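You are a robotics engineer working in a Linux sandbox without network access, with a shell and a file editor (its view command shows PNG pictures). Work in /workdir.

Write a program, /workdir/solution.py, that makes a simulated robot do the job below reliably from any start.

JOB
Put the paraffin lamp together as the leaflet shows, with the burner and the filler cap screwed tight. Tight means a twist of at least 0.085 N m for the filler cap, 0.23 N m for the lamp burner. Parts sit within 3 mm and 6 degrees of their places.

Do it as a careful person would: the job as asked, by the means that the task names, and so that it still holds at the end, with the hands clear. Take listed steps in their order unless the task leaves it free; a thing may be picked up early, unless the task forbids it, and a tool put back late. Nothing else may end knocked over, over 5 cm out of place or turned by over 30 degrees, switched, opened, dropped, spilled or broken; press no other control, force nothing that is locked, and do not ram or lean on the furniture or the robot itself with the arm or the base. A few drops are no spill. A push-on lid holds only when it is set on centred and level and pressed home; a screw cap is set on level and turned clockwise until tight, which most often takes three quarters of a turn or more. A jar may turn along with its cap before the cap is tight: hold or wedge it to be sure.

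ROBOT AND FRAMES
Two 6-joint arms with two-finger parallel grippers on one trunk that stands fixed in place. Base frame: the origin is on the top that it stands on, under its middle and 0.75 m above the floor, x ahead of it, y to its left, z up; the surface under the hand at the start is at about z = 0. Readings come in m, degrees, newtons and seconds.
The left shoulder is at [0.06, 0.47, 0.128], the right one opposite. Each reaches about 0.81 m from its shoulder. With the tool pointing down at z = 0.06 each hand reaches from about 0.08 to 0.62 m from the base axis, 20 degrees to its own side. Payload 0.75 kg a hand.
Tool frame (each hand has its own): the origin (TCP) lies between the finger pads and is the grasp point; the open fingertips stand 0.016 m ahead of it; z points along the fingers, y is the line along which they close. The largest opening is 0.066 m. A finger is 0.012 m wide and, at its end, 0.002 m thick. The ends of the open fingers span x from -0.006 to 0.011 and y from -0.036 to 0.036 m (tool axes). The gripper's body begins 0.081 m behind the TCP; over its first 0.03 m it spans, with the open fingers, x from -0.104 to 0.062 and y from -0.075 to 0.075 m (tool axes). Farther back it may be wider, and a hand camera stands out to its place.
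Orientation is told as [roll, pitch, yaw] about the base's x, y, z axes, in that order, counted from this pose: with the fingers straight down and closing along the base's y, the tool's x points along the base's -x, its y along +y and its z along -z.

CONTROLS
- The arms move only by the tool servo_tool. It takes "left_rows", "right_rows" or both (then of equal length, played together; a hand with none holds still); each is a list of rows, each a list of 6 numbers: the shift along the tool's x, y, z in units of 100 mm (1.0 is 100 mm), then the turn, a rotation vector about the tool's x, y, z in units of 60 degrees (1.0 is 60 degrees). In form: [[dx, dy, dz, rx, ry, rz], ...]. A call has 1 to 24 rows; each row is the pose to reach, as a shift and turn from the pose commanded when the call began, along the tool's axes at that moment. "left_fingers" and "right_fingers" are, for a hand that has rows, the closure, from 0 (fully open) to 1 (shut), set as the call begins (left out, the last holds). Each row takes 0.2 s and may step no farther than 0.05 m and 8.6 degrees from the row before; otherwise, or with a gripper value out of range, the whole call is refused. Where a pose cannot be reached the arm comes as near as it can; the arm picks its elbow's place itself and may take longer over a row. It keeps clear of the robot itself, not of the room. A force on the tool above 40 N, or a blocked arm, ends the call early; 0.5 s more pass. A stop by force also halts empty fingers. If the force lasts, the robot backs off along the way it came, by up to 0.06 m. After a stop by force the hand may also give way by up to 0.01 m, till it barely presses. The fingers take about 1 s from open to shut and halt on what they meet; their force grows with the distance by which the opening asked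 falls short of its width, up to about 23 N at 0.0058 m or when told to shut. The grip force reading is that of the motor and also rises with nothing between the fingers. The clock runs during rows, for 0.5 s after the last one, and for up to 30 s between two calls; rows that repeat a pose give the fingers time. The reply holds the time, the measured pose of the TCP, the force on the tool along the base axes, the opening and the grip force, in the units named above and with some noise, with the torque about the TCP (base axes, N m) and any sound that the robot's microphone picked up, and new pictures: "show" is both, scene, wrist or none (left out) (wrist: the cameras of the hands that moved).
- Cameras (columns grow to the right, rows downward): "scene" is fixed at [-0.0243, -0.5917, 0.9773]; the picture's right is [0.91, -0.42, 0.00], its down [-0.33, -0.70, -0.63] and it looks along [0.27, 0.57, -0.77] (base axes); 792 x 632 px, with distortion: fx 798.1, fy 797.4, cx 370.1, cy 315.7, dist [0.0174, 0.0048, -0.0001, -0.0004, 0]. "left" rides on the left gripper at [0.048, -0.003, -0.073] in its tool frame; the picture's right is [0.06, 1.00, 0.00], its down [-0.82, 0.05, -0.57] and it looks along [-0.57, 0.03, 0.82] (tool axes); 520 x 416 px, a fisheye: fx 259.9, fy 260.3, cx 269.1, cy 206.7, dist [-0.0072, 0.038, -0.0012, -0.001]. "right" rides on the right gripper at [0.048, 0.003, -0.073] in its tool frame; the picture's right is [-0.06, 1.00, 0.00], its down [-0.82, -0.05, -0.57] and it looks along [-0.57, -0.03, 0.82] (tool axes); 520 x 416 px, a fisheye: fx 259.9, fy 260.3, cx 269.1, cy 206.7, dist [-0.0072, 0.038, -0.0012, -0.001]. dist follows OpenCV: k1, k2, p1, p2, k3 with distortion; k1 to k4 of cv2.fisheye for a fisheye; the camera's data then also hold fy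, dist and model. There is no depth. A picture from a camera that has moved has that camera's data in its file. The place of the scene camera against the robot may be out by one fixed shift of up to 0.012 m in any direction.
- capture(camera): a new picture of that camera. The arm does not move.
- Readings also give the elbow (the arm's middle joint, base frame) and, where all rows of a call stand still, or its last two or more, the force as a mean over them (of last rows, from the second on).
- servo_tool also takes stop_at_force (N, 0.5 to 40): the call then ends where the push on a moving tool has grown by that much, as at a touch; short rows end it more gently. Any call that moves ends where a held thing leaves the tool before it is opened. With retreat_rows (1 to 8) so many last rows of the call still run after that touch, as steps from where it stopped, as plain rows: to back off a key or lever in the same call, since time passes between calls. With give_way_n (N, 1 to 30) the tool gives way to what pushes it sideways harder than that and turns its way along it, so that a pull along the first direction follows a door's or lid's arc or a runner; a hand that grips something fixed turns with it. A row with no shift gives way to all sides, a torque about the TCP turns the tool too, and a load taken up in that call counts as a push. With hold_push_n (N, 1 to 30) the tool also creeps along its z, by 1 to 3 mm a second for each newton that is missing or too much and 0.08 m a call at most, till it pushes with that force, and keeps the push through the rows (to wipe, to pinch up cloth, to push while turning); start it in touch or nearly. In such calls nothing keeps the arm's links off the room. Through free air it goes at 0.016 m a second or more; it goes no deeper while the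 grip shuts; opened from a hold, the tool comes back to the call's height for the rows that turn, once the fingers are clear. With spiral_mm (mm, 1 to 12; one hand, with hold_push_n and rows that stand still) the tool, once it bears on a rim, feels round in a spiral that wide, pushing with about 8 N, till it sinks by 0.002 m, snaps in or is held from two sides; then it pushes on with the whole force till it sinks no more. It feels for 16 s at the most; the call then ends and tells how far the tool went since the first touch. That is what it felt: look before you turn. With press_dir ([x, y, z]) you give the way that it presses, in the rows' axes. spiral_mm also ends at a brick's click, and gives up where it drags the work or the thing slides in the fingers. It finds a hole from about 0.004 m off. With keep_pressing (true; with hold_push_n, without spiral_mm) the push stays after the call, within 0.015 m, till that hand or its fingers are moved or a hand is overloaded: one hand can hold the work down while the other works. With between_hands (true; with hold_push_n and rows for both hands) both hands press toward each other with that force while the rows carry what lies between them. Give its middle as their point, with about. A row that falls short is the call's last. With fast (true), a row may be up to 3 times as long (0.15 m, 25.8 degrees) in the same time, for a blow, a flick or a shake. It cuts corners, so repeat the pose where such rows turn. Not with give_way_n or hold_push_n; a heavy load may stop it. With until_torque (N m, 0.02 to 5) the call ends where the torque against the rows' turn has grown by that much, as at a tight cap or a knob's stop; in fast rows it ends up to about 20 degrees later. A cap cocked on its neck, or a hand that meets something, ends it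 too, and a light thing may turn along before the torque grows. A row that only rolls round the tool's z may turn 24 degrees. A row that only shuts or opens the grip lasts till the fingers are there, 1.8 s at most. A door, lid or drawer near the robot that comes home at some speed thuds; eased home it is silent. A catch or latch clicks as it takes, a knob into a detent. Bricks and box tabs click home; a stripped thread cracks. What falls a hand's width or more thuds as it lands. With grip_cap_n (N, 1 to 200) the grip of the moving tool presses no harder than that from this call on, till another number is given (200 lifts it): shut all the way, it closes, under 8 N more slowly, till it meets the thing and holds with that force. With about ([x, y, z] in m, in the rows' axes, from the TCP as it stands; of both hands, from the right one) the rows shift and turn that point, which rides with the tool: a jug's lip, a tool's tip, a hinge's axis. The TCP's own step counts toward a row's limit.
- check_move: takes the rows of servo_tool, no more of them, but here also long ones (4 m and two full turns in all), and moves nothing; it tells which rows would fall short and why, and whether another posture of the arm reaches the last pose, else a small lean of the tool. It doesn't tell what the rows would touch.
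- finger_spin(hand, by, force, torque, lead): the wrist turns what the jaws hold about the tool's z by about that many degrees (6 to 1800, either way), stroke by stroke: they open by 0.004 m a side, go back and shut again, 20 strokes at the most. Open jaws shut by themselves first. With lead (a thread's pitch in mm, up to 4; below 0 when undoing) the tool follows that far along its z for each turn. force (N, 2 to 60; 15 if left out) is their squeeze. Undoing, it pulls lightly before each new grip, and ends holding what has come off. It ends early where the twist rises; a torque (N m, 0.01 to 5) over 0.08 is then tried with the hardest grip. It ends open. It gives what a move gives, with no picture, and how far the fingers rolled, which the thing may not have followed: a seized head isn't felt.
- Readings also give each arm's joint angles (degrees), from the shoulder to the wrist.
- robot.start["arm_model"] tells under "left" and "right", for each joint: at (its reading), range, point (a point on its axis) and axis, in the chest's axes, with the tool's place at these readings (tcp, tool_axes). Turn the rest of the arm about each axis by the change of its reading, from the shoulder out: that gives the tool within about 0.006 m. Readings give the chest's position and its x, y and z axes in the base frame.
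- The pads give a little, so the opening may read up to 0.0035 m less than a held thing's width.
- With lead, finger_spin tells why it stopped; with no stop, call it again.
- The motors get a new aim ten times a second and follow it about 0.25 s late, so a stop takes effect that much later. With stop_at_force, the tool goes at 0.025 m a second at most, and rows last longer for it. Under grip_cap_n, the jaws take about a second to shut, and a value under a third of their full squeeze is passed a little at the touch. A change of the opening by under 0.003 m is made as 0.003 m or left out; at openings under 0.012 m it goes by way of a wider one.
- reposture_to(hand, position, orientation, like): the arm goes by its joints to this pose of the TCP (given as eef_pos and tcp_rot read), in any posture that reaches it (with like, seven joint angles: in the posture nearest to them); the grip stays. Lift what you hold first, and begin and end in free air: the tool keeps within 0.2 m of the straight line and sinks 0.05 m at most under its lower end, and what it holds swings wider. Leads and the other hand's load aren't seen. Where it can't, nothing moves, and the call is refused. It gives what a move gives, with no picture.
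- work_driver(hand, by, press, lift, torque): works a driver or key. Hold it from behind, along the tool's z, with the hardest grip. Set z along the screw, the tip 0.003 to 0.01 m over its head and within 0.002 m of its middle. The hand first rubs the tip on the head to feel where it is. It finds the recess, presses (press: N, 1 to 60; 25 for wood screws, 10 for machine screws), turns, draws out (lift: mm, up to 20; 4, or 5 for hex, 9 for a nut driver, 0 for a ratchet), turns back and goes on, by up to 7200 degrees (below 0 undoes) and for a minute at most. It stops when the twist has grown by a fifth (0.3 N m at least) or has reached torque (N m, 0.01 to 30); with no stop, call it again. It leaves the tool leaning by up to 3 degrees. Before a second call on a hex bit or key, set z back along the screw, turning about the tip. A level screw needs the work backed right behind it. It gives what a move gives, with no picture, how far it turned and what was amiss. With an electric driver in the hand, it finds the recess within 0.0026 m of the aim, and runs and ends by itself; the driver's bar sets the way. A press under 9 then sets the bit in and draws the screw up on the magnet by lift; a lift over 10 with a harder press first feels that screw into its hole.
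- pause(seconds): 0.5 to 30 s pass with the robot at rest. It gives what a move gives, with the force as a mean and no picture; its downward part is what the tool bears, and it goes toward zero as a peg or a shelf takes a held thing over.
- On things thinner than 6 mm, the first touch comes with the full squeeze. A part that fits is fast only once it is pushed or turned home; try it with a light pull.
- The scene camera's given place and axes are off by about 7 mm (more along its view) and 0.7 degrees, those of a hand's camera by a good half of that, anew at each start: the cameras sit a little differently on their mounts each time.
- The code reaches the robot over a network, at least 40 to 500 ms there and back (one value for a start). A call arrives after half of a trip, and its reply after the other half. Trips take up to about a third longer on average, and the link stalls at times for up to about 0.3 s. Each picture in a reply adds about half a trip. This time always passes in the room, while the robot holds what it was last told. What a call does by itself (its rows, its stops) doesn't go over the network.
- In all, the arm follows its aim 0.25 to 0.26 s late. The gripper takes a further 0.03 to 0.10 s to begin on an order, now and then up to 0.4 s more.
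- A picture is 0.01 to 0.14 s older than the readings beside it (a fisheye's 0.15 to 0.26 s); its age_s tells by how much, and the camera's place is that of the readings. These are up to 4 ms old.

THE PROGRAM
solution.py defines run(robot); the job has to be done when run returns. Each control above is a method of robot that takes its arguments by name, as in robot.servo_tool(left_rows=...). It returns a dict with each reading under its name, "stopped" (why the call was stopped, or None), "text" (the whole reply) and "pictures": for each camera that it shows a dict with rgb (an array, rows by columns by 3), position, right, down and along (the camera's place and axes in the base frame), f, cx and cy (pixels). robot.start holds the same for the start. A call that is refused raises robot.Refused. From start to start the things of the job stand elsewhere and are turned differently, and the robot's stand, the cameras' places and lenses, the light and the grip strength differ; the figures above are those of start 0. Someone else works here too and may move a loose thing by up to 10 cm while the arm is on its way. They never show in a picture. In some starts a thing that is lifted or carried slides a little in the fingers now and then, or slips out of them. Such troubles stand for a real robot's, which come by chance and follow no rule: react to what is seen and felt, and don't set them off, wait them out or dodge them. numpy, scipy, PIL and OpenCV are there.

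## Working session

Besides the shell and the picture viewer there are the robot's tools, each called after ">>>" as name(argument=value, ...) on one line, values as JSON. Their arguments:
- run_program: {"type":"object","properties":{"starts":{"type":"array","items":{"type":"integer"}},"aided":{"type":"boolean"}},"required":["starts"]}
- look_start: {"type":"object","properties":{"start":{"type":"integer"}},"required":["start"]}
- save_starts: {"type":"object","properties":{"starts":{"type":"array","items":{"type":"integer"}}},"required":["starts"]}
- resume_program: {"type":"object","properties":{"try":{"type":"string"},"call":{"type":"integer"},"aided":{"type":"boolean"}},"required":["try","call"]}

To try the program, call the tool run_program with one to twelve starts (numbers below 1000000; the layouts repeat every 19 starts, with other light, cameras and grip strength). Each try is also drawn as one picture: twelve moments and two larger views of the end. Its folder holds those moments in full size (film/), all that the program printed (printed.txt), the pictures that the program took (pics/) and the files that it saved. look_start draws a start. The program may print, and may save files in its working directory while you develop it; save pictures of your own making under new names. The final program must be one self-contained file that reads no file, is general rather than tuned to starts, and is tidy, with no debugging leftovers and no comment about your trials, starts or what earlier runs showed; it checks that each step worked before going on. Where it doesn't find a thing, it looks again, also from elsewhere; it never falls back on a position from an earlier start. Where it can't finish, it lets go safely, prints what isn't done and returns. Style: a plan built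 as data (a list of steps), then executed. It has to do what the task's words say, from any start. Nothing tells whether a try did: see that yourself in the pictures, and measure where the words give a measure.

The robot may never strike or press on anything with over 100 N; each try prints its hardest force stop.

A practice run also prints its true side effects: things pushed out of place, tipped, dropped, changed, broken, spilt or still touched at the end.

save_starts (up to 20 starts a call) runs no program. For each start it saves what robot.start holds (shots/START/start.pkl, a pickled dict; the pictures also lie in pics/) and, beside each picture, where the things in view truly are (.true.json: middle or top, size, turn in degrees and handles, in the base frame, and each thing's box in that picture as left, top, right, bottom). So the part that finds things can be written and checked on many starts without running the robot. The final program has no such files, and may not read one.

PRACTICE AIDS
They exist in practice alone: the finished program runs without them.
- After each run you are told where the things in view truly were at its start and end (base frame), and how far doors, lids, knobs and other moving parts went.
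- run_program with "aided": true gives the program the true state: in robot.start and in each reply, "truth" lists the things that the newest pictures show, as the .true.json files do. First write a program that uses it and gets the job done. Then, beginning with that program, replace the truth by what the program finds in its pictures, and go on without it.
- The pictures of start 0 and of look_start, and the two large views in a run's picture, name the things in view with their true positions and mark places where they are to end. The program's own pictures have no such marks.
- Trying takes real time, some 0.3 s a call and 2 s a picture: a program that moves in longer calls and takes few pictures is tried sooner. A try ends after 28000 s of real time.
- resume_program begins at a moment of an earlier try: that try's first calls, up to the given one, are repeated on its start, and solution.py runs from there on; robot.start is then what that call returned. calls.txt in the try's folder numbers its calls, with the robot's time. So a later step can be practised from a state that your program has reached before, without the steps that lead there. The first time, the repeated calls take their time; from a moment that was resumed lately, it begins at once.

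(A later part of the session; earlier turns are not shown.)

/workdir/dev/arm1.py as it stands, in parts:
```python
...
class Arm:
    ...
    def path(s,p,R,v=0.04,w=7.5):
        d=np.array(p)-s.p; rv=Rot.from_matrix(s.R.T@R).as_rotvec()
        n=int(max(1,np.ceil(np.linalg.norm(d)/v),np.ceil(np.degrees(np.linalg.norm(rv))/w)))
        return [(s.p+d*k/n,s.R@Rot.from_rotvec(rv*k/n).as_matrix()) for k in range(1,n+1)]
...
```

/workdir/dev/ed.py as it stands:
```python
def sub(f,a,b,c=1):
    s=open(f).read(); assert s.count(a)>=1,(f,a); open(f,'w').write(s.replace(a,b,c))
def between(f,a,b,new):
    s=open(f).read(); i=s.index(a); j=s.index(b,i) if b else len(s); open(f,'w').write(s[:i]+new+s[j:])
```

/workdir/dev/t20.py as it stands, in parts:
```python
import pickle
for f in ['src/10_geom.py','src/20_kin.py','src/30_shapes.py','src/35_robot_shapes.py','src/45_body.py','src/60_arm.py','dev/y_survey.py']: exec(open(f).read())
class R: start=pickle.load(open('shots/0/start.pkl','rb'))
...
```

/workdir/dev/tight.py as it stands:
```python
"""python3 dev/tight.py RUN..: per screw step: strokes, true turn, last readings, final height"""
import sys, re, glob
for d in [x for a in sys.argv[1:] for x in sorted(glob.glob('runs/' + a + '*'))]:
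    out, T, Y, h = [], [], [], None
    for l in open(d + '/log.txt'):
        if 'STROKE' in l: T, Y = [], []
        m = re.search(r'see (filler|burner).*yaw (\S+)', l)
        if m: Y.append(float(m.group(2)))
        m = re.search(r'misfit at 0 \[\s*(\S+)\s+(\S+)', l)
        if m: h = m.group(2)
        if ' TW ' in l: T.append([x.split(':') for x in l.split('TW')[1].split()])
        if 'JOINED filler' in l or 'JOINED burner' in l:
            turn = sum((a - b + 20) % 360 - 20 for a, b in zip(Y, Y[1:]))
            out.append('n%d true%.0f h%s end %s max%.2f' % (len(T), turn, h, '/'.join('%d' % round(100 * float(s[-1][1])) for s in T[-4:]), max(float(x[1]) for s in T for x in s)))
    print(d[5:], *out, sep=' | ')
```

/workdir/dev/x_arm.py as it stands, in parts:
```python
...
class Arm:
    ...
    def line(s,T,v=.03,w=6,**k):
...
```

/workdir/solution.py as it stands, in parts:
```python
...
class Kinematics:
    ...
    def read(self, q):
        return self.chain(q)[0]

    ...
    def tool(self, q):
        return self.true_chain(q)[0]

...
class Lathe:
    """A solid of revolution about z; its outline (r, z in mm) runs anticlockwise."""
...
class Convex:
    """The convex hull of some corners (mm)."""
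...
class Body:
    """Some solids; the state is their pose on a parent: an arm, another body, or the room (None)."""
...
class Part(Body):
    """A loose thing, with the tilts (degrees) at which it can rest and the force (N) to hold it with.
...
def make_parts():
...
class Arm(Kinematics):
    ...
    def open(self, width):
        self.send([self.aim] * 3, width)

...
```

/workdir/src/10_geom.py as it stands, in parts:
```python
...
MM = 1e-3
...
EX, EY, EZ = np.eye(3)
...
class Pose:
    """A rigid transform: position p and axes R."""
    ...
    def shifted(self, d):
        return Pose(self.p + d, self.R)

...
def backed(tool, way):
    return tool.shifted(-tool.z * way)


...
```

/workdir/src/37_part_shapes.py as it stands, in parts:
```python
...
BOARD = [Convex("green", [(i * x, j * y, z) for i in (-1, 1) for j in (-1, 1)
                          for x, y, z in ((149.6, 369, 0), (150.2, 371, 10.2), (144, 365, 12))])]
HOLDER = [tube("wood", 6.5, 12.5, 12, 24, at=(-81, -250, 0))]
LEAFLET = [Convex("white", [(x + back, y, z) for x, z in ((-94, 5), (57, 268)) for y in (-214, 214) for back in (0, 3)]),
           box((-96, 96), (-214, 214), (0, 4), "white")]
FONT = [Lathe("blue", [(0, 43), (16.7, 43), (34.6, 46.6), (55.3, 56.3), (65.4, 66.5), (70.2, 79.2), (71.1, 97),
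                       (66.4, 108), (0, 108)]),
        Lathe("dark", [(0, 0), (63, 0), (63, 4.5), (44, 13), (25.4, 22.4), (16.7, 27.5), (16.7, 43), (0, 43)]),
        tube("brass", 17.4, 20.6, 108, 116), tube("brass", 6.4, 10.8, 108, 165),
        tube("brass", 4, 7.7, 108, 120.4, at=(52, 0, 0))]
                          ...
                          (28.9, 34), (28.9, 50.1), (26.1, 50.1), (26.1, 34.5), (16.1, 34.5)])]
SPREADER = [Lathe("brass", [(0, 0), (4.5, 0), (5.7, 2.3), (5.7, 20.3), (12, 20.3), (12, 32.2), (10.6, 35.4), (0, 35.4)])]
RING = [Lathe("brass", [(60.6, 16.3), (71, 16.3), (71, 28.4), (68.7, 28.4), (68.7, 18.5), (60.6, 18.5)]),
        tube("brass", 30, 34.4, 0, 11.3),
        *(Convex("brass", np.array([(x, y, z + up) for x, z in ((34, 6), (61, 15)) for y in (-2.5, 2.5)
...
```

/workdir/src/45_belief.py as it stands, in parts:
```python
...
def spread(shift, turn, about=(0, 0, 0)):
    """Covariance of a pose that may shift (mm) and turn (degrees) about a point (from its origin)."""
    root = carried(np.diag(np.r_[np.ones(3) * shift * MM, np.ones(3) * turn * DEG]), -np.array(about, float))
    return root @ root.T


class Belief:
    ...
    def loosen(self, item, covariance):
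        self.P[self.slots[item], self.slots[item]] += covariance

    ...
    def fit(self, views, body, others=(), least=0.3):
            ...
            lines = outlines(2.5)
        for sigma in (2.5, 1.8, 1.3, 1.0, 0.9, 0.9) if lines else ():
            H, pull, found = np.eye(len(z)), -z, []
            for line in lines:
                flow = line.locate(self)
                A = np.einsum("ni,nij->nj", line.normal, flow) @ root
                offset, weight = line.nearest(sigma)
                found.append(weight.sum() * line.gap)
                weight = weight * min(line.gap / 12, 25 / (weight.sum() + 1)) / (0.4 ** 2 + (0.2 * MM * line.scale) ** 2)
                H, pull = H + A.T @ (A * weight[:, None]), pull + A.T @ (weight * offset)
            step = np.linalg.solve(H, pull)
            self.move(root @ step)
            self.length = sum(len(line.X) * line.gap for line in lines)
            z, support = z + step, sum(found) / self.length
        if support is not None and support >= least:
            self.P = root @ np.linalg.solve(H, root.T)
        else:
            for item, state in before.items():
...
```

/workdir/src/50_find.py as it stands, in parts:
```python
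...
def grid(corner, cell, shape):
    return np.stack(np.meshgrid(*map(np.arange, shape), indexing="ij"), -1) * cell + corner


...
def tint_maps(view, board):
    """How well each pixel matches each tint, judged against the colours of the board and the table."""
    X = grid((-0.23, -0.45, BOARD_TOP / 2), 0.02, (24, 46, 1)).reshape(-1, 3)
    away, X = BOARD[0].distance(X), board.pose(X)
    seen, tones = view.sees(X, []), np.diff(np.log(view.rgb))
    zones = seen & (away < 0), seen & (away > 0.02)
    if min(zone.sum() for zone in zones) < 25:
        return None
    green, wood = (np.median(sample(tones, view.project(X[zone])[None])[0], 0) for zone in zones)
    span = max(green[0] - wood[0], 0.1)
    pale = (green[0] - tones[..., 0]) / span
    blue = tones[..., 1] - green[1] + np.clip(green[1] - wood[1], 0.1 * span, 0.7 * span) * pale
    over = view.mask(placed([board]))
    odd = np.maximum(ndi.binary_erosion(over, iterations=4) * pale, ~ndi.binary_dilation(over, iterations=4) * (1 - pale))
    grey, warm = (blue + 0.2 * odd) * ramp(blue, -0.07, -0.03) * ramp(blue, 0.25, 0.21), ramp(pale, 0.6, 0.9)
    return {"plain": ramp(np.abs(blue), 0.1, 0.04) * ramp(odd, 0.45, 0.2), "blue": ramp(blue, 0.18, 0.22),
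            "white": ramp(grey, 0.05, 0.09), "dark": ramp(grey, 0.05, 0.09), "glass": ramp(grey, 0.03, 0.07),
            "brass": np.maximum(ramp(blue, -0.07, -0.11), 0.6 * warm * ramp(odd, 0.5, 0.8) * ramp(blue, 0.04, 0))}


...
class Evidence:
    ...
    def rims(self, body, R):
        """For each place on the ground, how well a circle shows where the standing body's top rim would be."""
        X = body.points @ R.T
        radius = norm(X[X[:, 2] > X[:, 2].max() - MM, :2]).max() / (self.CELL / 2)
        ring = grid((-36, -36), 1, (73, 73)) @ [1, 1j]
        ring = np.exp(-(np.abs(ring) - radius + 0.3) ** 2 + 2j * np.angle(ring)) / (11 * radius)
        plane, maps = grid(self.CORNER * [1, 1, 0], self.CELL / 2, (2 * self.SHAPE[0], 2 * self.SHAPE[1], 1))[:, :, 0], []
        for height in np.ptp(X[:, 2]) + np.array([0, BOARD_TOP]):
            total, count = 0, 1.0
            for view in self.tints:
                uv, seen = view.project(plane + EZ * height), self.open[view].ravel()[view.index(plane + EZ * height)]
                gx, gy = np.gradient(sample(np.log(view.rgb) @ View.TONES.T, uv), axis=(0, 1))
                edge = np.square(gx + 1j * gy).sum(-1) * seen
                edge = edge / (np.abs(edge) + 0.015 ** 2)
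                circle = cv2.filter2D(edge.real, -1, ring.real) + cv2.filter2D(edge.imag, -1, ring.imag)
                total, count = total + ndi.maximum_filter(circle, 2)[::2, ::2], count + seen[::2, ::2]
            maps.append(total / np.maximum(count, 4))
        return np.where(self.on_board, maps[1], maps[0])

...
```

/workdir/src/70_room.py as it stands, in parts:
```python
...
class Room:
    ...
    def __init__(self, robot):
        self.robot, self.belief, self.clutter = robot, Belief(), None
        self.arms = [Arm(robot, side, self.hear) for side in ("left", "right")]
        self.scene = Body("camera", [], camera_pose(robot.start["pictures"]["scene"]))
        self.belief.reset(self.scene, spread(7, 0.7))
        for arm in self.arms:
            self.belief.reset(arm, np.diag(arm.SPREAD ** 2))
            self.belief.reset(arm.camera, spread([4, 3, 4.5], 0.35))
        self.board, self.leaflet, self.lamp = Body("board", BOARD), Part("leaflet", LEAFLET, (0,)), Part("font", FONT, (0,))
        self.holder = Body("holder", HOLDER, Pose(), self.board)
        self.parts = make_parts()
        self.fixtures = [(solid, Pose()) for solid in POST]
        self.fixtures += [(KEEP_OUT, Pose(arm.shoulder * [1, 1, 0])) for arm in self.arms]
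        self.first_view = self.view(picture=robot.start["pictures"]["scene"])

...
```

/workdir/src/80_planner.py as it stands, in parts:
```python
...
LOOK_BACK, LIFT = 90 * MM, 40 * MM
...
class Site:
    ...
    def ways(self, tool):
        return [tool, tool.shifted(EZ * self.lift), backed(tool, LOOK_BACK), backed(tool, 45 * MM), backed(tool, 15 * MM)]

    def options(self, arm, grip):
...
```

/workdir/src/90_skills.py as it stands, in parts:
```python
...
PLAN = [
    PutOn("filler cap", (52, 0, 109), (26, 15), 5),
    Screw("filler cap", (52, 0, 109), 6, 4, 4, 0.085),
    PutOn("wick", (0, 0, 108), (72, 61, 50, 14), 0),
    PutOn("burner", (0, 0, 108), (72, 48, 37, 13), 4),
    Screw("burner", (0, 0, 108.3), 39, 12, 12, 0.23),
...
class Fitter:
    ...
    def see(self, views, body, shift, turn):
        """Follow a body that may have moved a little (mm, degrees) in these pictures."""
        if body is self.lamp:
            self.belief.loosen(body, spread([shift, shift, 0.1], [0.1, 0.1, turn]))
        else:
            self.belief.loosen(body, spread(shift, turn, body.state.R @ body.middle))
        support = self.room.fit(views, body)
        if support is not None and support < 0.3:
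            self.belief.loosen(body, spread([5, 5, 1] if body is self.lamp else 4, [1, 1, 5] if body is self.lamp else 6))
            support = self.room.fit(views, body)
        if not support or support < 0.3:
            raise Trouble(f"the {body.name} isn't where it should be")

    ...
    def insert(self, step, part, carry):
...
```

```bash
cd /workdir && python3 - <<'E'
import sys; sys.path.insert(0,'dev')
from ed import sub
sub('src/37_part_shapes.py','''LEAFLET = [Convex("white", [(x + back, y, z) for x, z in ((-94, 5), (57, 268)) for y in (-214, 214) for back in (0, 3)]),
''','''LEAFLET = [Convex("white", [(x + back, y, z) for x, z in ((-94, 5), (57, 268))
                            for y in (-214, 214) for back in (0, 3)]),
''')
sub('src/37_part_shapes.py','''SPREADER = [Lathe("brass", [(0, 0), (4.5, 0), (5.7, 2.3), (5.7, 20.3), (12, 20.3), (12, 32.2), (10.6, 35.4), (0, 35.4)])]
''','''SPREADER = [Lathe("brass", [(0, 0), (4.5, 0), (5.7, 2.3), (5.7, 20.3), (12, 20.3), (12, 32.2), (10.6, 35.4),
                            (0, 35.4)])]
''')
sub('src/45_belief.py','''                weight = weight * min(line.gap / 12, 25 / (weight.sum() + 1)) / (0.4 ** 2 + (0.2 * MM * line.scale) ** 2)
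''','''                noise = 0.4 ** 2 + (0.2 * MM * line.scale) ** 2
                weight = weight * min(line.gap / 12, 25 / (weight.sum() + 1)) / noise
''')
sub('src/50_find.py','''    odd = np.maximum(ndi.binary_erosion(over, iterations=4) * pale, ~ndi.binary_dilation(over, iterations=4) * (1 - pale))
''','''    inside, outside = ndi.binary_erosion(over, iterations=4), ~ndi.binary_dilation(over, iterations=4)
    odd = np.maximum(inside * pale, outside * (1 - pale))
''')
sub('src/50_find.py','''        plane, maps = grid(self.CORNER * [1, 1, 0], self.CELL / 2, (2 * self.SHAPE[0], 2 * self.SHAPE[1], 1))[:, :, 0], []
''','''        plane = grid(self.CORNER * [1, 1, 0], self.CELL / 2, (2 * self.SHAPE[0], 2 * self.SHAPE[1], 1))[:, :, 0]
        maps = []
''')
sub('src/70_room.py','''        self.board, self.leaflet, self.lamp = Body("board", BOARD), Part("leaflet", LEAFLET, (0,)), Part("font", FONT, (0,))
        self.holder = Body("holder", HOLDER, Pose(), self.board)
        self.parts = make_parts()
''','''        self.board, self.leaflet = Body("board", BOARD), Part("leaflet", LEAFLET, (0,))
        self.holder = Body("holder", HOLDER, Pose(), self.board)
        self.lamp, self.parts = Part("font", FONT, (0,)), make_parts()
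''')
sub('src/80_planner.py','''        return [tool, tool.shifted(EZ * self.lift), backed(tool, LOOK_BACK), backed(tool, 45 * MM), backed(tool, 15 * MM)]
''','''        return [tool, tool.shifted(EZ * self.lift), *(backed(tool, way) for way in (LOOK_BACK, 45 * MM, 15 * MM))]
''')
sub('src/90_skills.py','''            self.belief.loosen(body, spread([5, 5, 1] if body is self.lamp else 4, [1, 1, 5] if body is self.lamp else 6))
''','''            self.belief.loosen(body, spread([5, 5, 1], [1, 1, 5]) if body is self.lamp else spread(4, 6))
''')
s=open('src/10_geom.py').read()
doc='''"""Puts a paraffin lamp together with two arms.

The board, the font and the parts are found by fitting their shapes to pictures; the same fits keep track of
the errors of the arms and the cameras. Each step of PLAN is carried out while the other hand looks on, and is
checked before the next one begins.
"""

'''
open('src/10_geom.py','w').write(doc+s)
E
awk 'length>120{print FILENAME": "FNR": "length}' src/*.py; ./mk.sh; python3 -m pyflakes solution.py 2>&1 | head; ./mk.sh dbg
```

```text
python3.13: No module named pyflakes
```

>>> run_program(starts=[22,24,29,35], aided=true)

```text
start 22: the program ran to its end; ended at 1384 s after 795 calls; force stops 0; side effects: none; picture: runs/035_start22/film.png
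truly, at the start (base frame, m): round wick middle [0.135, 0.317, 0.015], turned 90.0 degrees; flame spreader middle [0.371, -0.125, 0.03], turned -91.0 degrees; shade ring middle [0.395, -0.26, 0.026], turned -168.0 degrees; lamp chimney middle [0.211, 0.176, 0.079], turned -135.0 degrees; opal lamp shade middle [0.363, 0.318, 0.052], turned 119.0 degrees; filler cap middle [0.403, 0.142, 0.019], turned 42.0 degrees; lamp burner middle [0.49, -0.08, 0.032], turned -170.0 degrees; lamp font middle [0.29, 0.04, 0.095], turned -90.0 degrees; lamp board middle [0.32, 0.04, 0.012], turned -90.0 degrees; paraffin lamp leaflet middle [0.619, 0.288, 0.133], turned -88.0 degrees
truly, at the end (base frame, m): shade ring middle [0.29, 0.04, 0.168], turned -101.0 degrees; lamp chimney middle [0.29, 0.041, 0.221], turned -138.0 degrees; opal lamp shade middle [0.291, 0.039, 0.213], turned 61.0 degrees; filler cap middle [0.289, -0.011, 0.128], turned 56.0 degrees; lamp burner middle [0.289, 0.042, 0.145], turned -154.0 degrees; khaki shorts middle [0.341, -0.473, 0.034], its own corners (two of the hem, then the upper outer ends) [[0.351, -0.428, 0.001], [0.222, -0.437, 0.001], [0.223, -0.541, 0.006], [0.371, -0.567, 0.002]], the middle of its top edge [0.265, -0.494, 0.001], 18% lying open
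The lamp is put together.

[839 c795 1384s] END mem 591 cpu 77

start 24: the program ran to its end; ended at 1551 s after 780 calls; force stops 0; side effects: none; picture: runs/035_start24/film.png
truly, at the start (base frame, m): round wick middle [0.22, 0.358, 0.039], turned 59.0 degrees; flame spreader middle [0.431, -0.139, 0.03], turned -174.0 degrees; shade ring middle [0.389, -0.294, 0.026], turned -177.0 degrees; lamp chimney middle [0.601, 0.009, 0.026], turned -88.0 degrees; opal lamp shade middle [0.38, 0.31, 0.052], turned -90.0 degrees; filler cap middle [0.206, 0.305, 0.019], turned -109.0 degrees; lamp burner middle [0.154, -0.269, 0.033], turned -139.0 degrees; lamp font middle [0.29, 0.04, 0.095], turned -90.0 degrees; lamp board middle [0.32, 0.04, 0.012], turned -90.0 degrees; paraffin lamp leaflet middle [0.622, 0.28, 0.133], turned -90.0 degrees
truly, at the end (base frame, m): flame spreader middle [0.289, 0.042, 0.175], turned -175.0 degrees; shade ring middle [0.289, 0.043, 0.168], turned -107.0 degrees; lamp chimney middle [0.29, 0.042, 0.221], turned -99.0 degrees; opal lamp shade middle [0.29, 0.043, 0.213], turned -100.0 degrees; filler cap middle [0.289, -0.01, 0.128], turned -105.0 degrees; lamp burner middle [0.29, 0.043, 0.145], turned 113.0 degrees; khaki shorts middle [0.341, -0.473, 0.034], its own corners (two of the hem, then the upper outer ends) [[0.351, -0.428, 0.001], [0.222, -0.437, 0.001], [0.223, -0.541, 0.006], [0.371, -0.567, 0.002]], the middle of its top edge [0.265, -0.494, 0.001], 18% lying open
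The lamp is put together.

[922 c780 1551s] END mem 589 cpu 86

start 29: the program ran to its end; ended at 1354 s after 769 calls; force stops 0; side effects: none; picture: runs/035_start29/film.png
truly, at the start (base frame, m): round wick middle [0.141, 0.236, 0.027], turned 33.0 degrees; flame spreader middle [0.418, 0.105, 0.03], turned 151.0 degrees; shade ring middle [0.42, -0.2, 0.026], turned -12.0 degrees; lamp chimney middle [0.594, 0.002, 0.026], turned 77.0 degrees; opal lamp shade middle [0.351, 0.348, 0.052], turned 178.0 degrees; filler cap middle [0.178, 0.181, 0.019], turned -117.0 degrees; lamp burner middle [0.151, 0.055, 0.032], turned 101.0 degrees; khaki shorts middle [0.341, -0.424, 0.034], its own corners (two of the hem, then the upper outer ends) [[0.351, -0.378, 0.001], [0.222, -0.387, 0.001], [0.223, -0.491, 0.006], [0.371, -0.517, 0.002]], the middle of its top edge [0.265, -0.444, 0.001], 18% lying open; paraffin lamp leaflet middle [0.599, 0.375, 0.133], turned -86.0 degrees; lamp font middle [0.29, 0.09, 0.095], turned -90.0 degrees; lamp board middle [0.32, 0.09, 0.012], turned -90.0 degrees
truly, at the end (base frame, m): shade ring middle [0.289, 0.091, 0.168], turned 28.0 degrees; lamp chimney middle [0.289, 0.091, 0.221], turned 92.0 degrees; opal lamp shade middle [0.29, 0.093, 0.213], turned 149.0 degrees; filler cap middle [0.289, 0.039, 0.128], turned 40.0 degrees; khaki shorts middle [0.341, -0.424, 0.034], its own corners (two of the hem, then the upper outer ends) [[0.351, -0.378, 0.001], [0.222, -0.387, 0.001], [0.223, -0.491, 0.006], [0.371, -0.517, 0.002]], the middle of its top edge [0.265, -0.444, 0.001], 18% lying open; paraffin lamp leaflet middle [0.599, 0.375, 0.133], turned -86.0 degrees
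The lamp is put together.

[856 c769 1354s] END mem 581 cpu 88

start 35: the program ran to its end; ended at 1493 s after 775 calls; force stops 0; side effects: none; picture: runs/035_start35/film.png
truly, at the start (base frame, m): round wick middle [0.125, 0.16, 0.015], turned -88.0 degrees; flame spreader middle [0.412, -0.089, 0.03], turned 26.0 degrees; shade ring middle [0.433, -0.231, 0.026], turned 116.0 degrees; lamp chimney middle [0.357, 0.199, 0.079], turned 89.0 degrees; opal lamp shade middle [0.35, 0.402, 0.052], turned -93.0 degrees; filler cap middle [0.418, 0.277, 0.019], turned -155.0 degrees; lamp burner middle [0.267, -0.259, 0.037], turned 149.0 degrees; lamp font middle [0.29, 0.04, 0.095], turned -90.0 degrees; lamp board middle [0.32, 0.04, 0.012], turned -90.0 degrees; paraffin lamp leaflet middle [0.627, 0.288, 0.133], turned -91.0 degrees
truly, at the end (base frame, m): shade ring middle [0.288, 0.042, 0.168], turned -169.0 degrees; lamp chimney middle [0.288, 0.042, 0.221], turned 73.0 degrees; opal lamp shade middle [0.288, 0.041, 0.213], turned -134.0 degrees; filler cap middle [0.288, -0.01, 0.128], turned -147.0 degrees; lamp burner middle [0.289, 0.043, 0.145], turned 161.0 degrees; khaki shorts middle [0.341, -0.474, 0.034], its own corners (two of the hem, then the upper outer ends) [[0.351, -0.428, 0.001], [0.222, -0.437, 0.001], [0.223, -0.541, 0.006], [0.371, -0.567, 0.002]], the middle of its top edge [0.265, -0.494, 0.001], 18% lying open
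The lamp is put together.

[899 c775 1493s] END mem 591 cpu 80
```

```bash
cd /workdir && python3 dev/tight.py 035; grep -c "" runs/035*/log.txt; grep -h "JOINED" runs/035*/log.txt | cut -c1-140 | awk 'NR%7==0||NR%7==3'
```

```text
035_start22 | n11 true730 h0.7 end 3/15/15/19 max0.19 | n5 true729 h0.2 end 6/40/42/44 max0.44
035_start24 | n12 true736 h0.6 end 18/12/23/22 max0.23 | n5 true730 h0. end 11/46/47/43 max0.47
035_start29 | n11 true728 h0.5 end 6/17/15/15 max0.17 | n5 true730 h0.1 end 8/41/45/50 max0.50
035_start35 | n10 true726 h0.5 end 4/15/16/16 max0.16 | n5 true727 h0. end 9/37/42/42 max0.42
runs/035_start22/log.txt:409
runs/035_start24/log.txt:429
runs/035_start29/log.txt:436
runs/035_start35/log.txt:398
[516 c490 844s] JOINED burner ([0.289, 0.042, 0.145], 0, -154.0) ([0.29, 0.041, 0.095], 0, -90.0)
[832 c789 1361s] JOINED shade ([0.291, 0.039, 0.213], 0, 61.0) ([0.29, 0.041, 0.095], 0, -90.0)
[596 c516 974s] JOINED burner ([0.29, 0.043, 0.145], 0, 113.0) ([0.289, 0.042, 0.095], 0, -90.0)
[913 c774 1527s] JOINED shade ([0.29, 0.043, 0.213], 0, -100.0) ([0.289, 0.042, 0.095], 0, -90.0)
[498 c451 769s] JOINED burner ([0.29, 0.092, 0.145], 0, 180.0) ([0.29, 0.091, 0.095], 0, -90.0)
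[848 c763 1331s] JOINED shade ([0.29, 0.093, 0.213], 0, 149.0) ([0.29, 0.091, 0.095], 0, -90.0)
[555 c469 907s] JOINED burner ([0.289, 0.043, 0.145], 0, 161.0) ([0.289, 0.042, 0.095], 0, -91.0)
[892 c769 1470s] JOINED shade ([0.288, 0.041, 0.213], 0, -134.0) ([0.289, 0.042, 0.095], 0, -91.0)
```

View /workdir/runs/035_start24/film.png

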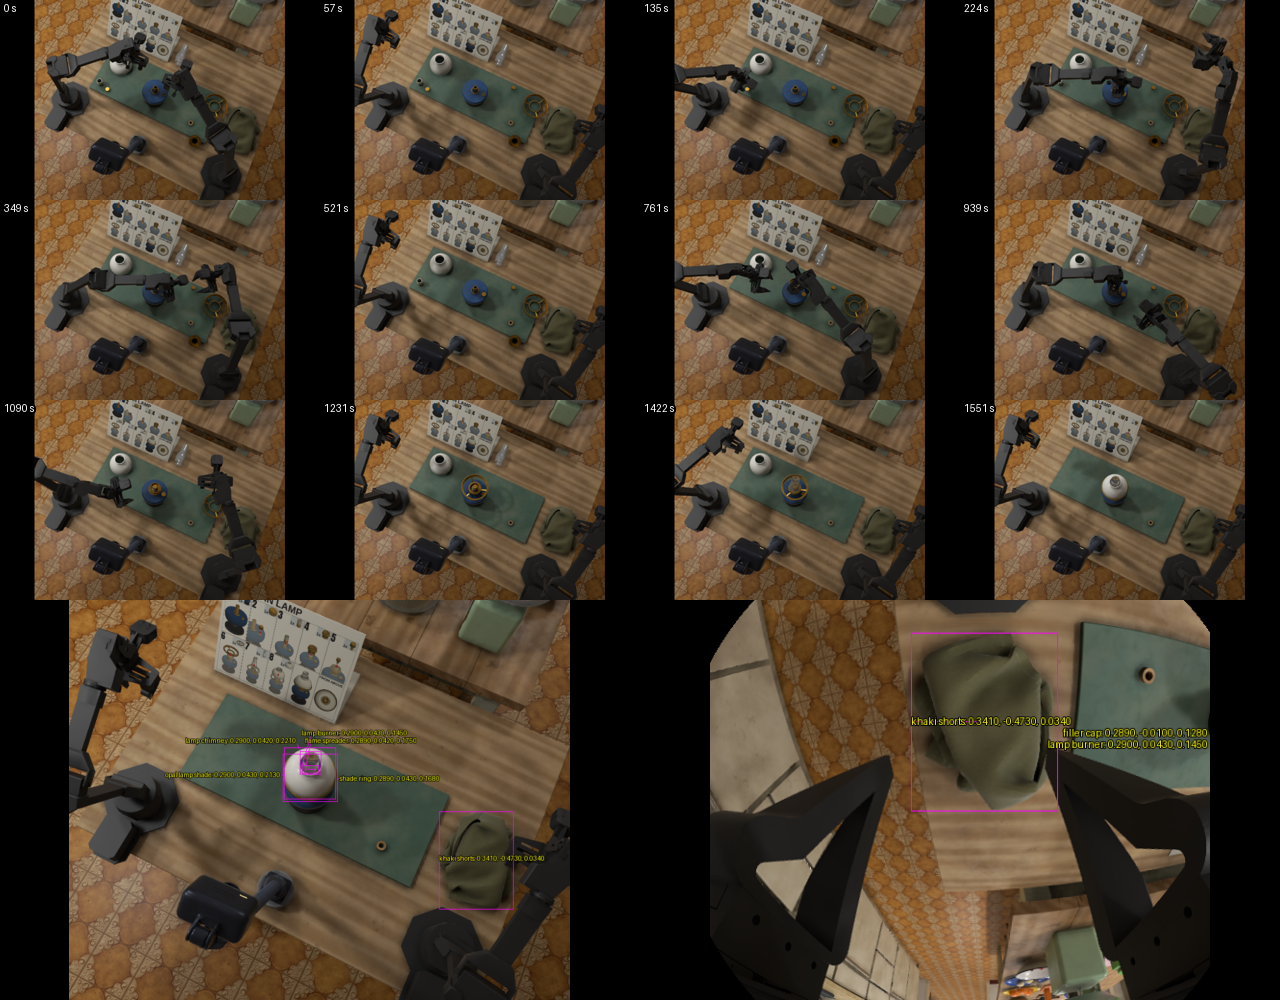

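>>> run_program(starts=[19,20,25,27,28,31,33,34], aided=true)

```text
start 19: the program ran to its end; ended at 1528 s after 713 calls; force stops 0; side effects: none; picture: runs/036_start19/film.png
truly, at the start (base frame, m): round wick middle [0.223, 0.332, 0.039], turned 4.0 degrees; flame spreader middle [0.381, -0.257, 0.03], turned 115.0 degrees; shade ring middle [0.426, -0.089, 0.026], turned 64.0 degrees; lamp chimney middle [0.145, 0.314, 0.067], turned -162.0 degrees; opal lamp shade middle [0.38, 0.36, 0.052], turned -90.0 degrees; filler cap middle [0.224, 0.424, 0.019], turned 106.0 degrees; lamp burner middle [0.252, -0.054, 0.037], turned -79.0 degrees; khaki shorts middle [0.341, -0.424, 0.034], its own corners (two of the hem, then the upper outer ends) [[0.351, -0.378, 0.001], [0.222, -0.387, 0.001], [0.223, -0.491, 0.006], [0.371, -0.517, 0.002]], the middle of its top edge [0.265, -0.444, 0.001], 18% lying open; lamp font middle [0.29, 0.09, 0.095], turned -90.0 degrees; lamp board middle [0.32, 0.09, 0.012], turned -90.0 degrees; paraffin lamp leaflet middle [0.621, 0.318, 0.133], turned -87.0 degrees
truly, at the end (base frame, m): shade ring middle [0.289, 0.091, 0.168], turned 115.0 degrees; lamp chimney middle [0.289, 0.091, 0.221], turned -162.0 degrees; opal lamp shade middle [0.29, 0.092, 0.213], turned -113.0 degrees; filler cap middle [0.289, 0.04, 0.128], turned 42.0 degrees; lamp burner middle [0.288, 0.092, 0.145], turned -82.0 degrees; khaki shorts middle [0.341, -0.424, 0.034], its own corners (two of the hem, then the upper outer ends) [[0.351, -0.378, 0.001], [0.222, -0.387, 0.001], [0.223, -0.491, 0.006], [0.371, -0.517, 0.002]], the middle of its top edge [0.265, -0.444, 0.001], 18% lying open
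The lamp is put together.

[1148 c713 1528s] END mem 580 cpu 88

start 20: the program ran to its end; ended at 1665 s after 747 calls; force stops 0; side effects: none; picture: runs/036_start20/film.png
truly, at the start (base frame, m): round wick middle [0.146, -0.045, 0.027], turned -167.0 degrees; flame spreader middle [0.48, -0.053, 0.018], turned 56.0 degrees; shade ring middle [0.465, -0.179, 0.026], turned 178.0 degrees; lamp chimney middle [0.432, 0.154, 0.079], turned -156.0 degrees; opal lamp shade middle [0.348, 0.399, 0.052], turned 161.0 degrees; filler cap middle [0.254, 0.237, 0.019], turned 165.0 degrees; lamp burner middle [0.313, -0.266, 0.037], turned -163.0 degrees; lamp font middle [0.29, 0.04, 0.095], turned -90.0 degrees; lamp board middle [0.32, 0.04, 0.012], turned -90.0 degrees; khaki shorts middle [0.341, -0.473, 0.034], its own corners (two of the hem, then the upper outer ends) [[0.351, -0.428, 0.001], [0.222, -0.437, 0.001], [0.223, -0.541, 0.006], [0.371, -0.567, 0.002]], the middle of its top edge [0.265, -0.494, 0.001], 18% lying open; paraffin lamp leaflet middle [0.612, 0.324, 0.133], turned -89.0 degrees
truly, at the end (base frame, m): shade ring middle [0.288, 0.041, 0.168], turned -111.0 degrees; lamp chimney middle [0.288, 0.042, 0.221], turned 180.0 degrees; opal lamp shade middle [0.289, 0.04, 0.213], turned 128.0 degrees; filler cap middle [0.288, -0.011, 0.128], turned 116.0 degrees; lamp burner middle [0.288, 0.042, 0.145], turned -117.0 degrees; khaki shorts middle [0.341, -0.473, 0.034], its own corners (two of the hem, then the upper outer ends) [[0.351, -0.428, 0.001], [0.222, -0.437, 0.001], [0.223, -0.541, 0.006], [0.371, -0.567, 0.002]], the middle of its top edge [0.265, -0.494, 0.001], 18% lying open; paraffin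 lamp leaflet middle [0.612, 0.324, 0.133], turned -89.0 degrees
burner: the burner has moved
The lamp is put together.

[1219 c747 1664s] END mem 580 cpu 99

start 25: the program ran to its end; ended at 1394 s after 699 calls; force stops 0; side effects: none; picture: runs/036_start25/film.png
truly, at the start (base frame, m): round wick middle [0.195, 0.222, 0.039], turned -3.0 degrees; flame spreader middle [0.255, -0.086, 0.03], turned -86.0 degrees; shade ring middle [0.418, -0.249, 0.026], turned -20.0 degrees; lamp chimney middle [0.422, 0.167, 0.079], turned 104.0 degrees; opal lamp shade middle [0.302, 0.388, 0.052], turned -89.0 degrees; filler cap middle [0.141, 0.042, 0.007], turned -113.0 degrees; lamp burner middle [0.426, -0.093, 0.037], turned -109.0 degrees; lamp font middle [0.29, 0.04, 0.095], turned -90.0 degrees; lamp board middle [0.32, 0.04, 0.012], turned -90.0 degrees; paraffin lamp leaflet middle [0.617, 0.287, 0.133], turned -98.0 degrees
truly, at the end (base frame, m): flame spreader middle [0.29, 0.041, 0.175], turned -97.0 degrees; shade ring middle [0.29, 0.04, 0.168], turned 30.0 degrees; lamp chimney middle [0.291, 0.041, 0.221], turned 79.0 degrees; opal lamp shade middle [0.291, 0.039, 0.213], turned -132.0 degrees; filler cap middle [0.29, -0.011, 0.128], turned -62.0 degrees; lamp burner middle [0.289, 0.041, 0.145], turned -106.0 degrees; khaki shorts middle [0.341, -0.473, 0.034], its own corners (two of the hem, then the upper outer ends) [[0.351, -0.428, 0.001], [0.222, -0.437, 0.001], [0.223, -0.541, 0.006], [0.371, -0.567, 0.002]], the middle of its top edge [0.265, -0.494, 0.001], 18% lying open
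The lamp is put together.

[1106 c699 1394s] END mem 582 cpu 91

start 27: the program did not end by itself; ended at 84 s after 28 calls; force stops 0; side effects: none; picture: runs/036_start27/film.png
truly, at the start (base frame, m): round wick middle [0.191, 0.243, 0.039], turned 69.0 degrees; flame spreader middle [0.224, -0.27, 0.03], turned -42.0 degrees; shade ring middle [0.466, -0.267, 0.026], turned 142.0 degrees; lamp chimney middle [0.428, 0.112, 0.079], turned -139.0 degrees; opal lamp shade middle [0.353, 0.324, 0.052], turned -95.0 degrees; filler cap middle [0.256, 0.191, 0.019], turned -167.0 degrees; lamp burner middle [0.488, -0.09, 0.032], turned 22.0 degrees; lamp font middle [0.29, 0.04, 0.095], turned -90.0 degrees; lamp board middle [0.32, 0.04, 0.012], turned -90.0 degrees; paraffin lamp leaflet middle [0.627, 0.317, 0.133], turned -80.0 degrees
truly, at the end (base frame, m): round wick middle [0.191, 0.243, 0.039], turned 69.0 degrees; flame spreader middle [0.224, -0.27, 0.03], turned -42.0 degrees; shade ring middle [0.466, -0.267, 0.026], turned 142.0 degrees; lamp chimney middle [0.428, 0.112, 0.079], turned -139.0 degrees; opal lamp shade middle [0.353, 0.324, 0.052], turned -95.0 degrees; filler cap middle [0.256, 0.191, 0.019], turned -167.0 degrees; lamp burner middle [0.488, -0.09, 0.032], turned 22.0 degrees; khaki shorts middle [0.341, -0.473, 0.034], its own corners (two of the hem, then the upper outer ends) [[0.351, -0.428, 0.001], [0.222, -0.437, 0.001], [0.223, -0.541, 0.006], [0.371, -0.567, 0.002]], the middle of its top edge [0.265, -0.494, 0.001], 18% lying open

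start 28: the program ran to its end; ended at 1574 s after 784 calls; force stops 0; side effects: none; picture: runs/036_start28/film.png
truly, at the start (base frame, m): round wick middle [0.145, 0.191, 0.027], turned 18.0 degrees; flame spreader middle [0.425, -0.309, 0.03], turned -115.0 degrees; shade ring middle [0.448, -0.174, 0.026], turned 48.0 degrees; lamp chimney middle [0.234, 0.293, 0.079], turned -37.0 degrees; opal lamp shade middle [0.39, 0.246, 0.052], turned -80.0 degrees; filler cap middle [0.4, 0.08, 0.019], turned 113.0 degrees; lamp burner middle [0.242, -0.297, 0.037], turned -2.0 degrees; lamp font middle [0.29, 0.04, 0.095], turned -90.0 degrees; lamp board middle [0.32, 0.04, 0.012], turned -90.0 degrees; paraffin lamp leaflet middle [0.603, 0.306, 0.133], turned -86.0 degrees
truly, at the end (base frame, m): shade ring middle [0.288, 0.042, 0.168], turned 118.0 degrees; lamp chimney middle [0.288, 0.042, 0.221], turned -58.0 degrees; opal lamp shade middle [0.288, 0.041, 0.213], turned -84.0 degrees; filler cap middle [0.287, -0.01, 0.128], turned 130.0 degrees; lamp burner middle [0.289, 0.042, 0.145], turned 55.0 degrees; khaki shorts middle [0.341, -0.474, 0.034], its own corners (two of the hem, then the upper outer ends) [[0.351, -0.428, 0.001], [0.222, -0.437, 0.001], [0.223, -0.541, 0.006], [0.371, -0.567, 0.002]], the middle of its top edge [0.265, -0.494, 0.001], 18% lying open
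burner: the burner isn't where it should be
The lamp is put together.

[1200 c784 1574s] END mem 554 cpu 102

start 31: the program ran to its end; ended at 1599 s after 764 calls; force stops 0; side effects: none; picture: runs/036_start31/film.png
truly, at the start (base frame, m): round wick middle [0.127, -0.071, 0.015], turned 89.0 degrees; flame spreader middle [0.323, -0.093, 0.03], turned 156.0 degrees; shade ring middle [0.442, -0.173, 0.026], turned 72.0 degrees; lamp chimney middle [0.141, 0.264, 0.067], turned 131.0 degrees; opal lamp shade middle [0.344, 0.291, 0.052], turned -180.0 degrees; filler cap middle [0.415, 0.104, 0.019], turned 16.0 degrees; lamp burner middle [0.151, -0.24, 0.032], turned 105.0 degrees; lamp font middle [0.29, 0.04, 0.095], turned -90.0 degrees; lamp board middle [0.32, 0.04, 0.012], turned -90.0 degrees; khaki shorts middle [0.341, -0.473, 0.034], its own corners (two of the hem, then the upper outer ends) [[0.351, -0.428, 0.001], [0.222, -0.437, 0.001], [0.223, -0.541, 0.006], [0.371, -0.567, 0.002]], the middle of its top edge [0.265, -0.494, 0.001], 18% lying open; paraffin lamp leaflet middle [0.615, 0.295, 0.133], turned -87.0 degrees
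truly, at the end (base frame, m): flame spreader middle [0.289, 0.043, 0.175], turned 167.0 degrees; shade ring middle [0.289, 0.043, 0.168], turned -149.0 degrees; lamp chimney middle [0.288, 0.042, 0.221], turned 140.0 degrees; opal lamp shade middle [0.29, 0.043, 0.213], turned 162.0 degrees; filler cap middle [0.289, -0.01, 0.128], turned 47.0 degrees; lamp burner middle [0.289, 0.041, 0.145], turned -5.0 degrees; khaki shorts middle [0.341, -0.473, 0.034], its own corners (two of the hem, then the upper outer ends) [[0.351, -0.428, 0.001], [0.222, -0.437, 0.001], [0.223, -0.541, 0.006], [0.371, -0.567, 0.002]], the middle of its top edge [0.265, -0.494, 0.001], 18% lying open
shade ring: the shade ring isn't where it should be
The lamp is put together.

[1160 c764 1599s] END mem 554 cpu 94

start 33: the program ran to its end; ended at 1486 s after 717 calls; force stops 0; side effects: none; picture: runs/036_start33/film.png
truly, at the start (base frame, m): round wick middle [0.191, 0.381, 0.039], turned 119.0 degrees; flame spreader middle [0.416, -0.264, 0.03], turned 15.0 degrees; shade ring middle [0.411, -0.101, 0.026], turned 134.0 degrees; lamp chimney middle [0.24, 0.274, 0.079], turned 36.0 degrees; opal lamp shade middle [0.38, 0.36, 0.052], turned -90.0 degrees; filler cap middle [0.177, 0.055, 0.019], turned 174.0 degrees; lamp burner middle [0.227, -0.07, 0.037], turned 29.0 degrees; khaki shorts middle [0.341, -0.424, 0.034], its own corners (two of the hem, then the upper outer ends) [[0.351, -0.378, 0.001], [0.222, -0.387, 0.001], [0.223, -0.491, 0.006], [0.371, -0.517, 0.002]], the middle of its top edge [0.265, -0.444, 0.001], 18% lying open; lamp font middle [0.29, 0.09, 0.095], turned -90.0 degrees; paraffin lamp leaflet middle [0.614, 0.371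, 0.133], turned -85.0 degrees; lamp board middle [0.32, 0.09, 0.012], turned -90.0 degrees
truly, at the end (base frame, m): shade ring middle [0.29, 0.09, 0.168], turned 176.0 degrees; lamp chimney middle [0.29, 0.09, 0.221], turned 28.0 degrees; opal lamp shade middle [0.289, 0.09, 0.213], turned -127.0 degrees; filler cap middle [0.289, 0.039, 0.128], turned 179.0 degrees; lamp burner middle [0.29, 0.09, 0.145], turned 36.0 degrees; khaki shorts middle [0.341, -0.424, 0.034], its own corners (two of the hem, then the upper outer ends) [[0.351, -0.378, 0.001], [0.222, -0.387, 0.001], [0.223, -0.491, 0.006], [0.371, -0.517, 0.002]], the middle of its top edge [0.265, -0.444, 0.001], 18% lying open; paraffin lamp leaflet middle [0.614, 0.371, 0.133], turned -85.0 degrees
burner: the left arm stopped: stopped in row 6 (left hand): the held thing left the tool; the commanded pose is now the measured one
The lamp is put together.

[1138 c717 1486s] END mem 581 cpu 96

start 34: the program ran to its end; ended at 1295 s after 638 calls; force stops 0; side effects: none; picture: runs/036_start34/film.png
truly, at the start (base frame, m): round wick middle [0.333, -0.059, 0.039], turned 60.0 degrees; flame spreader middle [0.187, -0.028, 0.03], turned 55.0 degrees; shade ring middle [0.459, -0.086, 0.026], turned -87.0 degrees; lamp chimney middle [0.385, 0.225, 0.079], turned -90.0 degrees; opal lamp shade middle [0.377, 0.454, 0.052], turned -43.0 degrees; filler cap middle [0.246, 0.388, 0.019], turned 113.0 degrees; lamp burner middle [0.154, 0.223, 0.032], turned -163.0 degrees; lamp font middle [0.29, 0.09, 0.095], turned -90.0 degrees; khaki shorts middle [0.341, -0.424, 0.034], its own corners (two of the hem, then the upper outer ends) [[0.351, -0.378, 0.001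], [0.222, -0.387, 0.001], [0.223, -0.491, 0.006], [0.371, -0.517, 0.002]], the middle of its top edge [0.265, -0.444, 0.001], 18% lying open; lamp board middle [0.32, 0.09, 0.012], turned -90.0 degrees; paraffin lamp leaflet middle [0.608, 0.35, 0.133], turned -83.0 degrees
truly, at the end (base frame, m): shade ring middle [0.29, 0.091, 0.168], turned -20.0 degrees; lamp chimney middle [0.29, 0.09, 0.221], turned -110.0 degrees; opal lamp shade middle [0.291, 0.092, 0.213], turned -97.0 degrees; filler cap middle [0.289, 0.038, 0.128], turned 80.0 degrees; khaki shorts middle [0.341, -0.424, 0.034], its own corners (two of the hem, then the upper outer ends) [[0.351, -0.378, 0.001], [0.222, -0.387, 0.001], [0.223, -0.491, 0.006], [0.371, -0.517, 0.002]], the middle of its top edge [0.265, -0.444, 0.001], 18% lying open; paraffin lamp leaflet middle [0.608, 0.35, 0.133], turned -83.0 degrees
The lamp is put together.

[1038 c638 1295s] END mem 583 cpu 90
```

```bash
cd /workdir; ls -la runs/036_start27 runs/036_start27/ov 2>/dev/null | head -30; cat runs/036_start27/printed.txt | tail; cat runs/036_start27/log.txt | tail; tail -4 runs/036_start27/calls.txt | cut -c1-200; free -m; dmesg 2>/dev/null | tail -5; cat /sys/fs/cgroup/memory.events /sys/fs/cgroup/memory.max /sys/fs/cgroup/memory.peak 2>/dev/null; df -h /workdir | tail -1; python3 dev/tight.py 036
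```

```text
runs/036_start27:
total 10912
drwxr-xr-x  4 agent agent    4096 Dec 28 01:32 .
drwxr-xr-x 95 agent agent    4096 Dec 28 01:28 ..
-rw-r--r--  1 agent agent     553 Jan  1  1970 calls.txt
drwxr-xr-x  2 agent agent    4096 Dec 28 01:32 film
-rw-r--r--  1 agent agent 1436095 Jan  1  1970 film.png
-rw-r--r--  1 agent agent      17 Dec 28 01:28 log.txt
drwxr-xr-x  2 agent agent    4096 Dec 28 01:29 pics
-rw-r--r--  1 agent agent       0 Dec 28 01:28 printed.txt
-rw-r--r--  1 agent agent 9601618 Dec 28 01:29 replies.pkl
-rw-r--r--  1 agent agent  106241 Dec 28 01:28 solution.py
[0 c0 0s] LET GO
25 72.8 s servo_tool
26 72.9 s capture
27 78.4 s servo_tool
28 83.6 s servo_tool
               total        used        free      shared  buff/cache   available
Mem:            3984         381        3200          13         642        3602
Swap:              0           0           0
/dev/vda        252G   14G   68G  18% /
036_start19 | n11 true735 h0.5 end 13/34/29/25 max0.34 | n5 true733 h0.1 end 7/46/48/49 max0.49
036_start20 | n11 true736 h0.7 end 11/32/16/19 max0.32 | n5 true730 h-0.2 end 11/43/47/49 max0.49
036_start25 | n10 true733 h0.3 end 3/15/16/21 max0.21 | n5 true733 h0.1 end 7/42/48/45 max0.48
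036_start27
036_start28 | n10 true721 h0.6 end 5/22/17/19 max0.22 | n5 true719 h0.2 end 8/44/47/37 max0.47
036_start31 | n10 true722 h0.2 end 6/26/22/19 max0.26 | n5 true718 h0.3 end 12/43/43/37 max0.43
036_start33 | n11 true736 h0.8 end 13/30/16/23 max0.30 | n5 true728 h0.2 end 6/43/45/48 max0.48
036_start34 | n10 true717 h0.6 end 4/17/19/19 max0.19 | n5 true721 h0. end 9/47/42/64 max0.64
```

```bash
cd /workdir && cat dev/rp.py; grep -h "LOCATED" runs/036*/log.txt | sed 's/.*mem/mem/' | tr '\n' ' '; ls -la --time-style=full-iso runs/036_start27/replies.pkl runs/036_start25/solution.py runs/036_start34/solution.py; head -2 runs/036_start34/log.txt | cut -c1-100; head -2 runs/036_start19/log.txt | cut -c1-100
```

```text
"""Offline replay: from rp import *; replay(run folder, n calls, hook)"""
from nl import *
import nl, os
exec(compile(open('/workdir/dev/dbg.py').read(),'dbg','exec'), nl.__dict__)
from nl import *
class Done(BaseException): pass
class Dead:
    class Refused(Exception): pass
    start=None
    def __getattr__(s,n): raise Done
def replay(run,n=10**6,overlays=False):
    os.makedirs('/workdir/tmp/rp',exist_ok=True); os.chdir('/workdir/tmp/rp')
    nl.REPLAY=('/workdir/runs/'+run,n)
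    if not overlays: nl._save=lambda *a:0; 
    f=None
    try:
        f=nl.Fitter(nl._Spy(Dead())); f.run()
    except Done: pass
    os.chdir('/workdir'); return f
mem 580 mem 580 mem 580 mem 582 mem 553 mem 554 mem 554 mem 554 mem 581 mem 581 mem 583 -rw-r--r-- 1 agent agent  106241 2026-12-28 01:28:09.748068340 +0000 runs/036_start25/solution.py
-rw-r--r-- 1 agent agent 9601618 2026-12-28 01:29:16.382437258 +0000 runs/036_start27/replies.pkl
-rw-r--r-- 1 agent agent  106241 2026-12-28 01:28:34.168901150 +0000 runs/036_start34/solution.py
[0 c0 0s] LET GO
[293 c26 69s] LOCATED board [321.9  88.9   0. ] [7.5 6.7 7.7 7.9 7.1 6.8 8.6 8.5 8.3] mem 583
[0 c0 0s] LET GO
[273 c26 74s] LOCATED board [326.9  89.2  -0. ] [8.8 8.3 7.2 9.  8.7 7.4 8.4 8.8 8.3] mem 580
```

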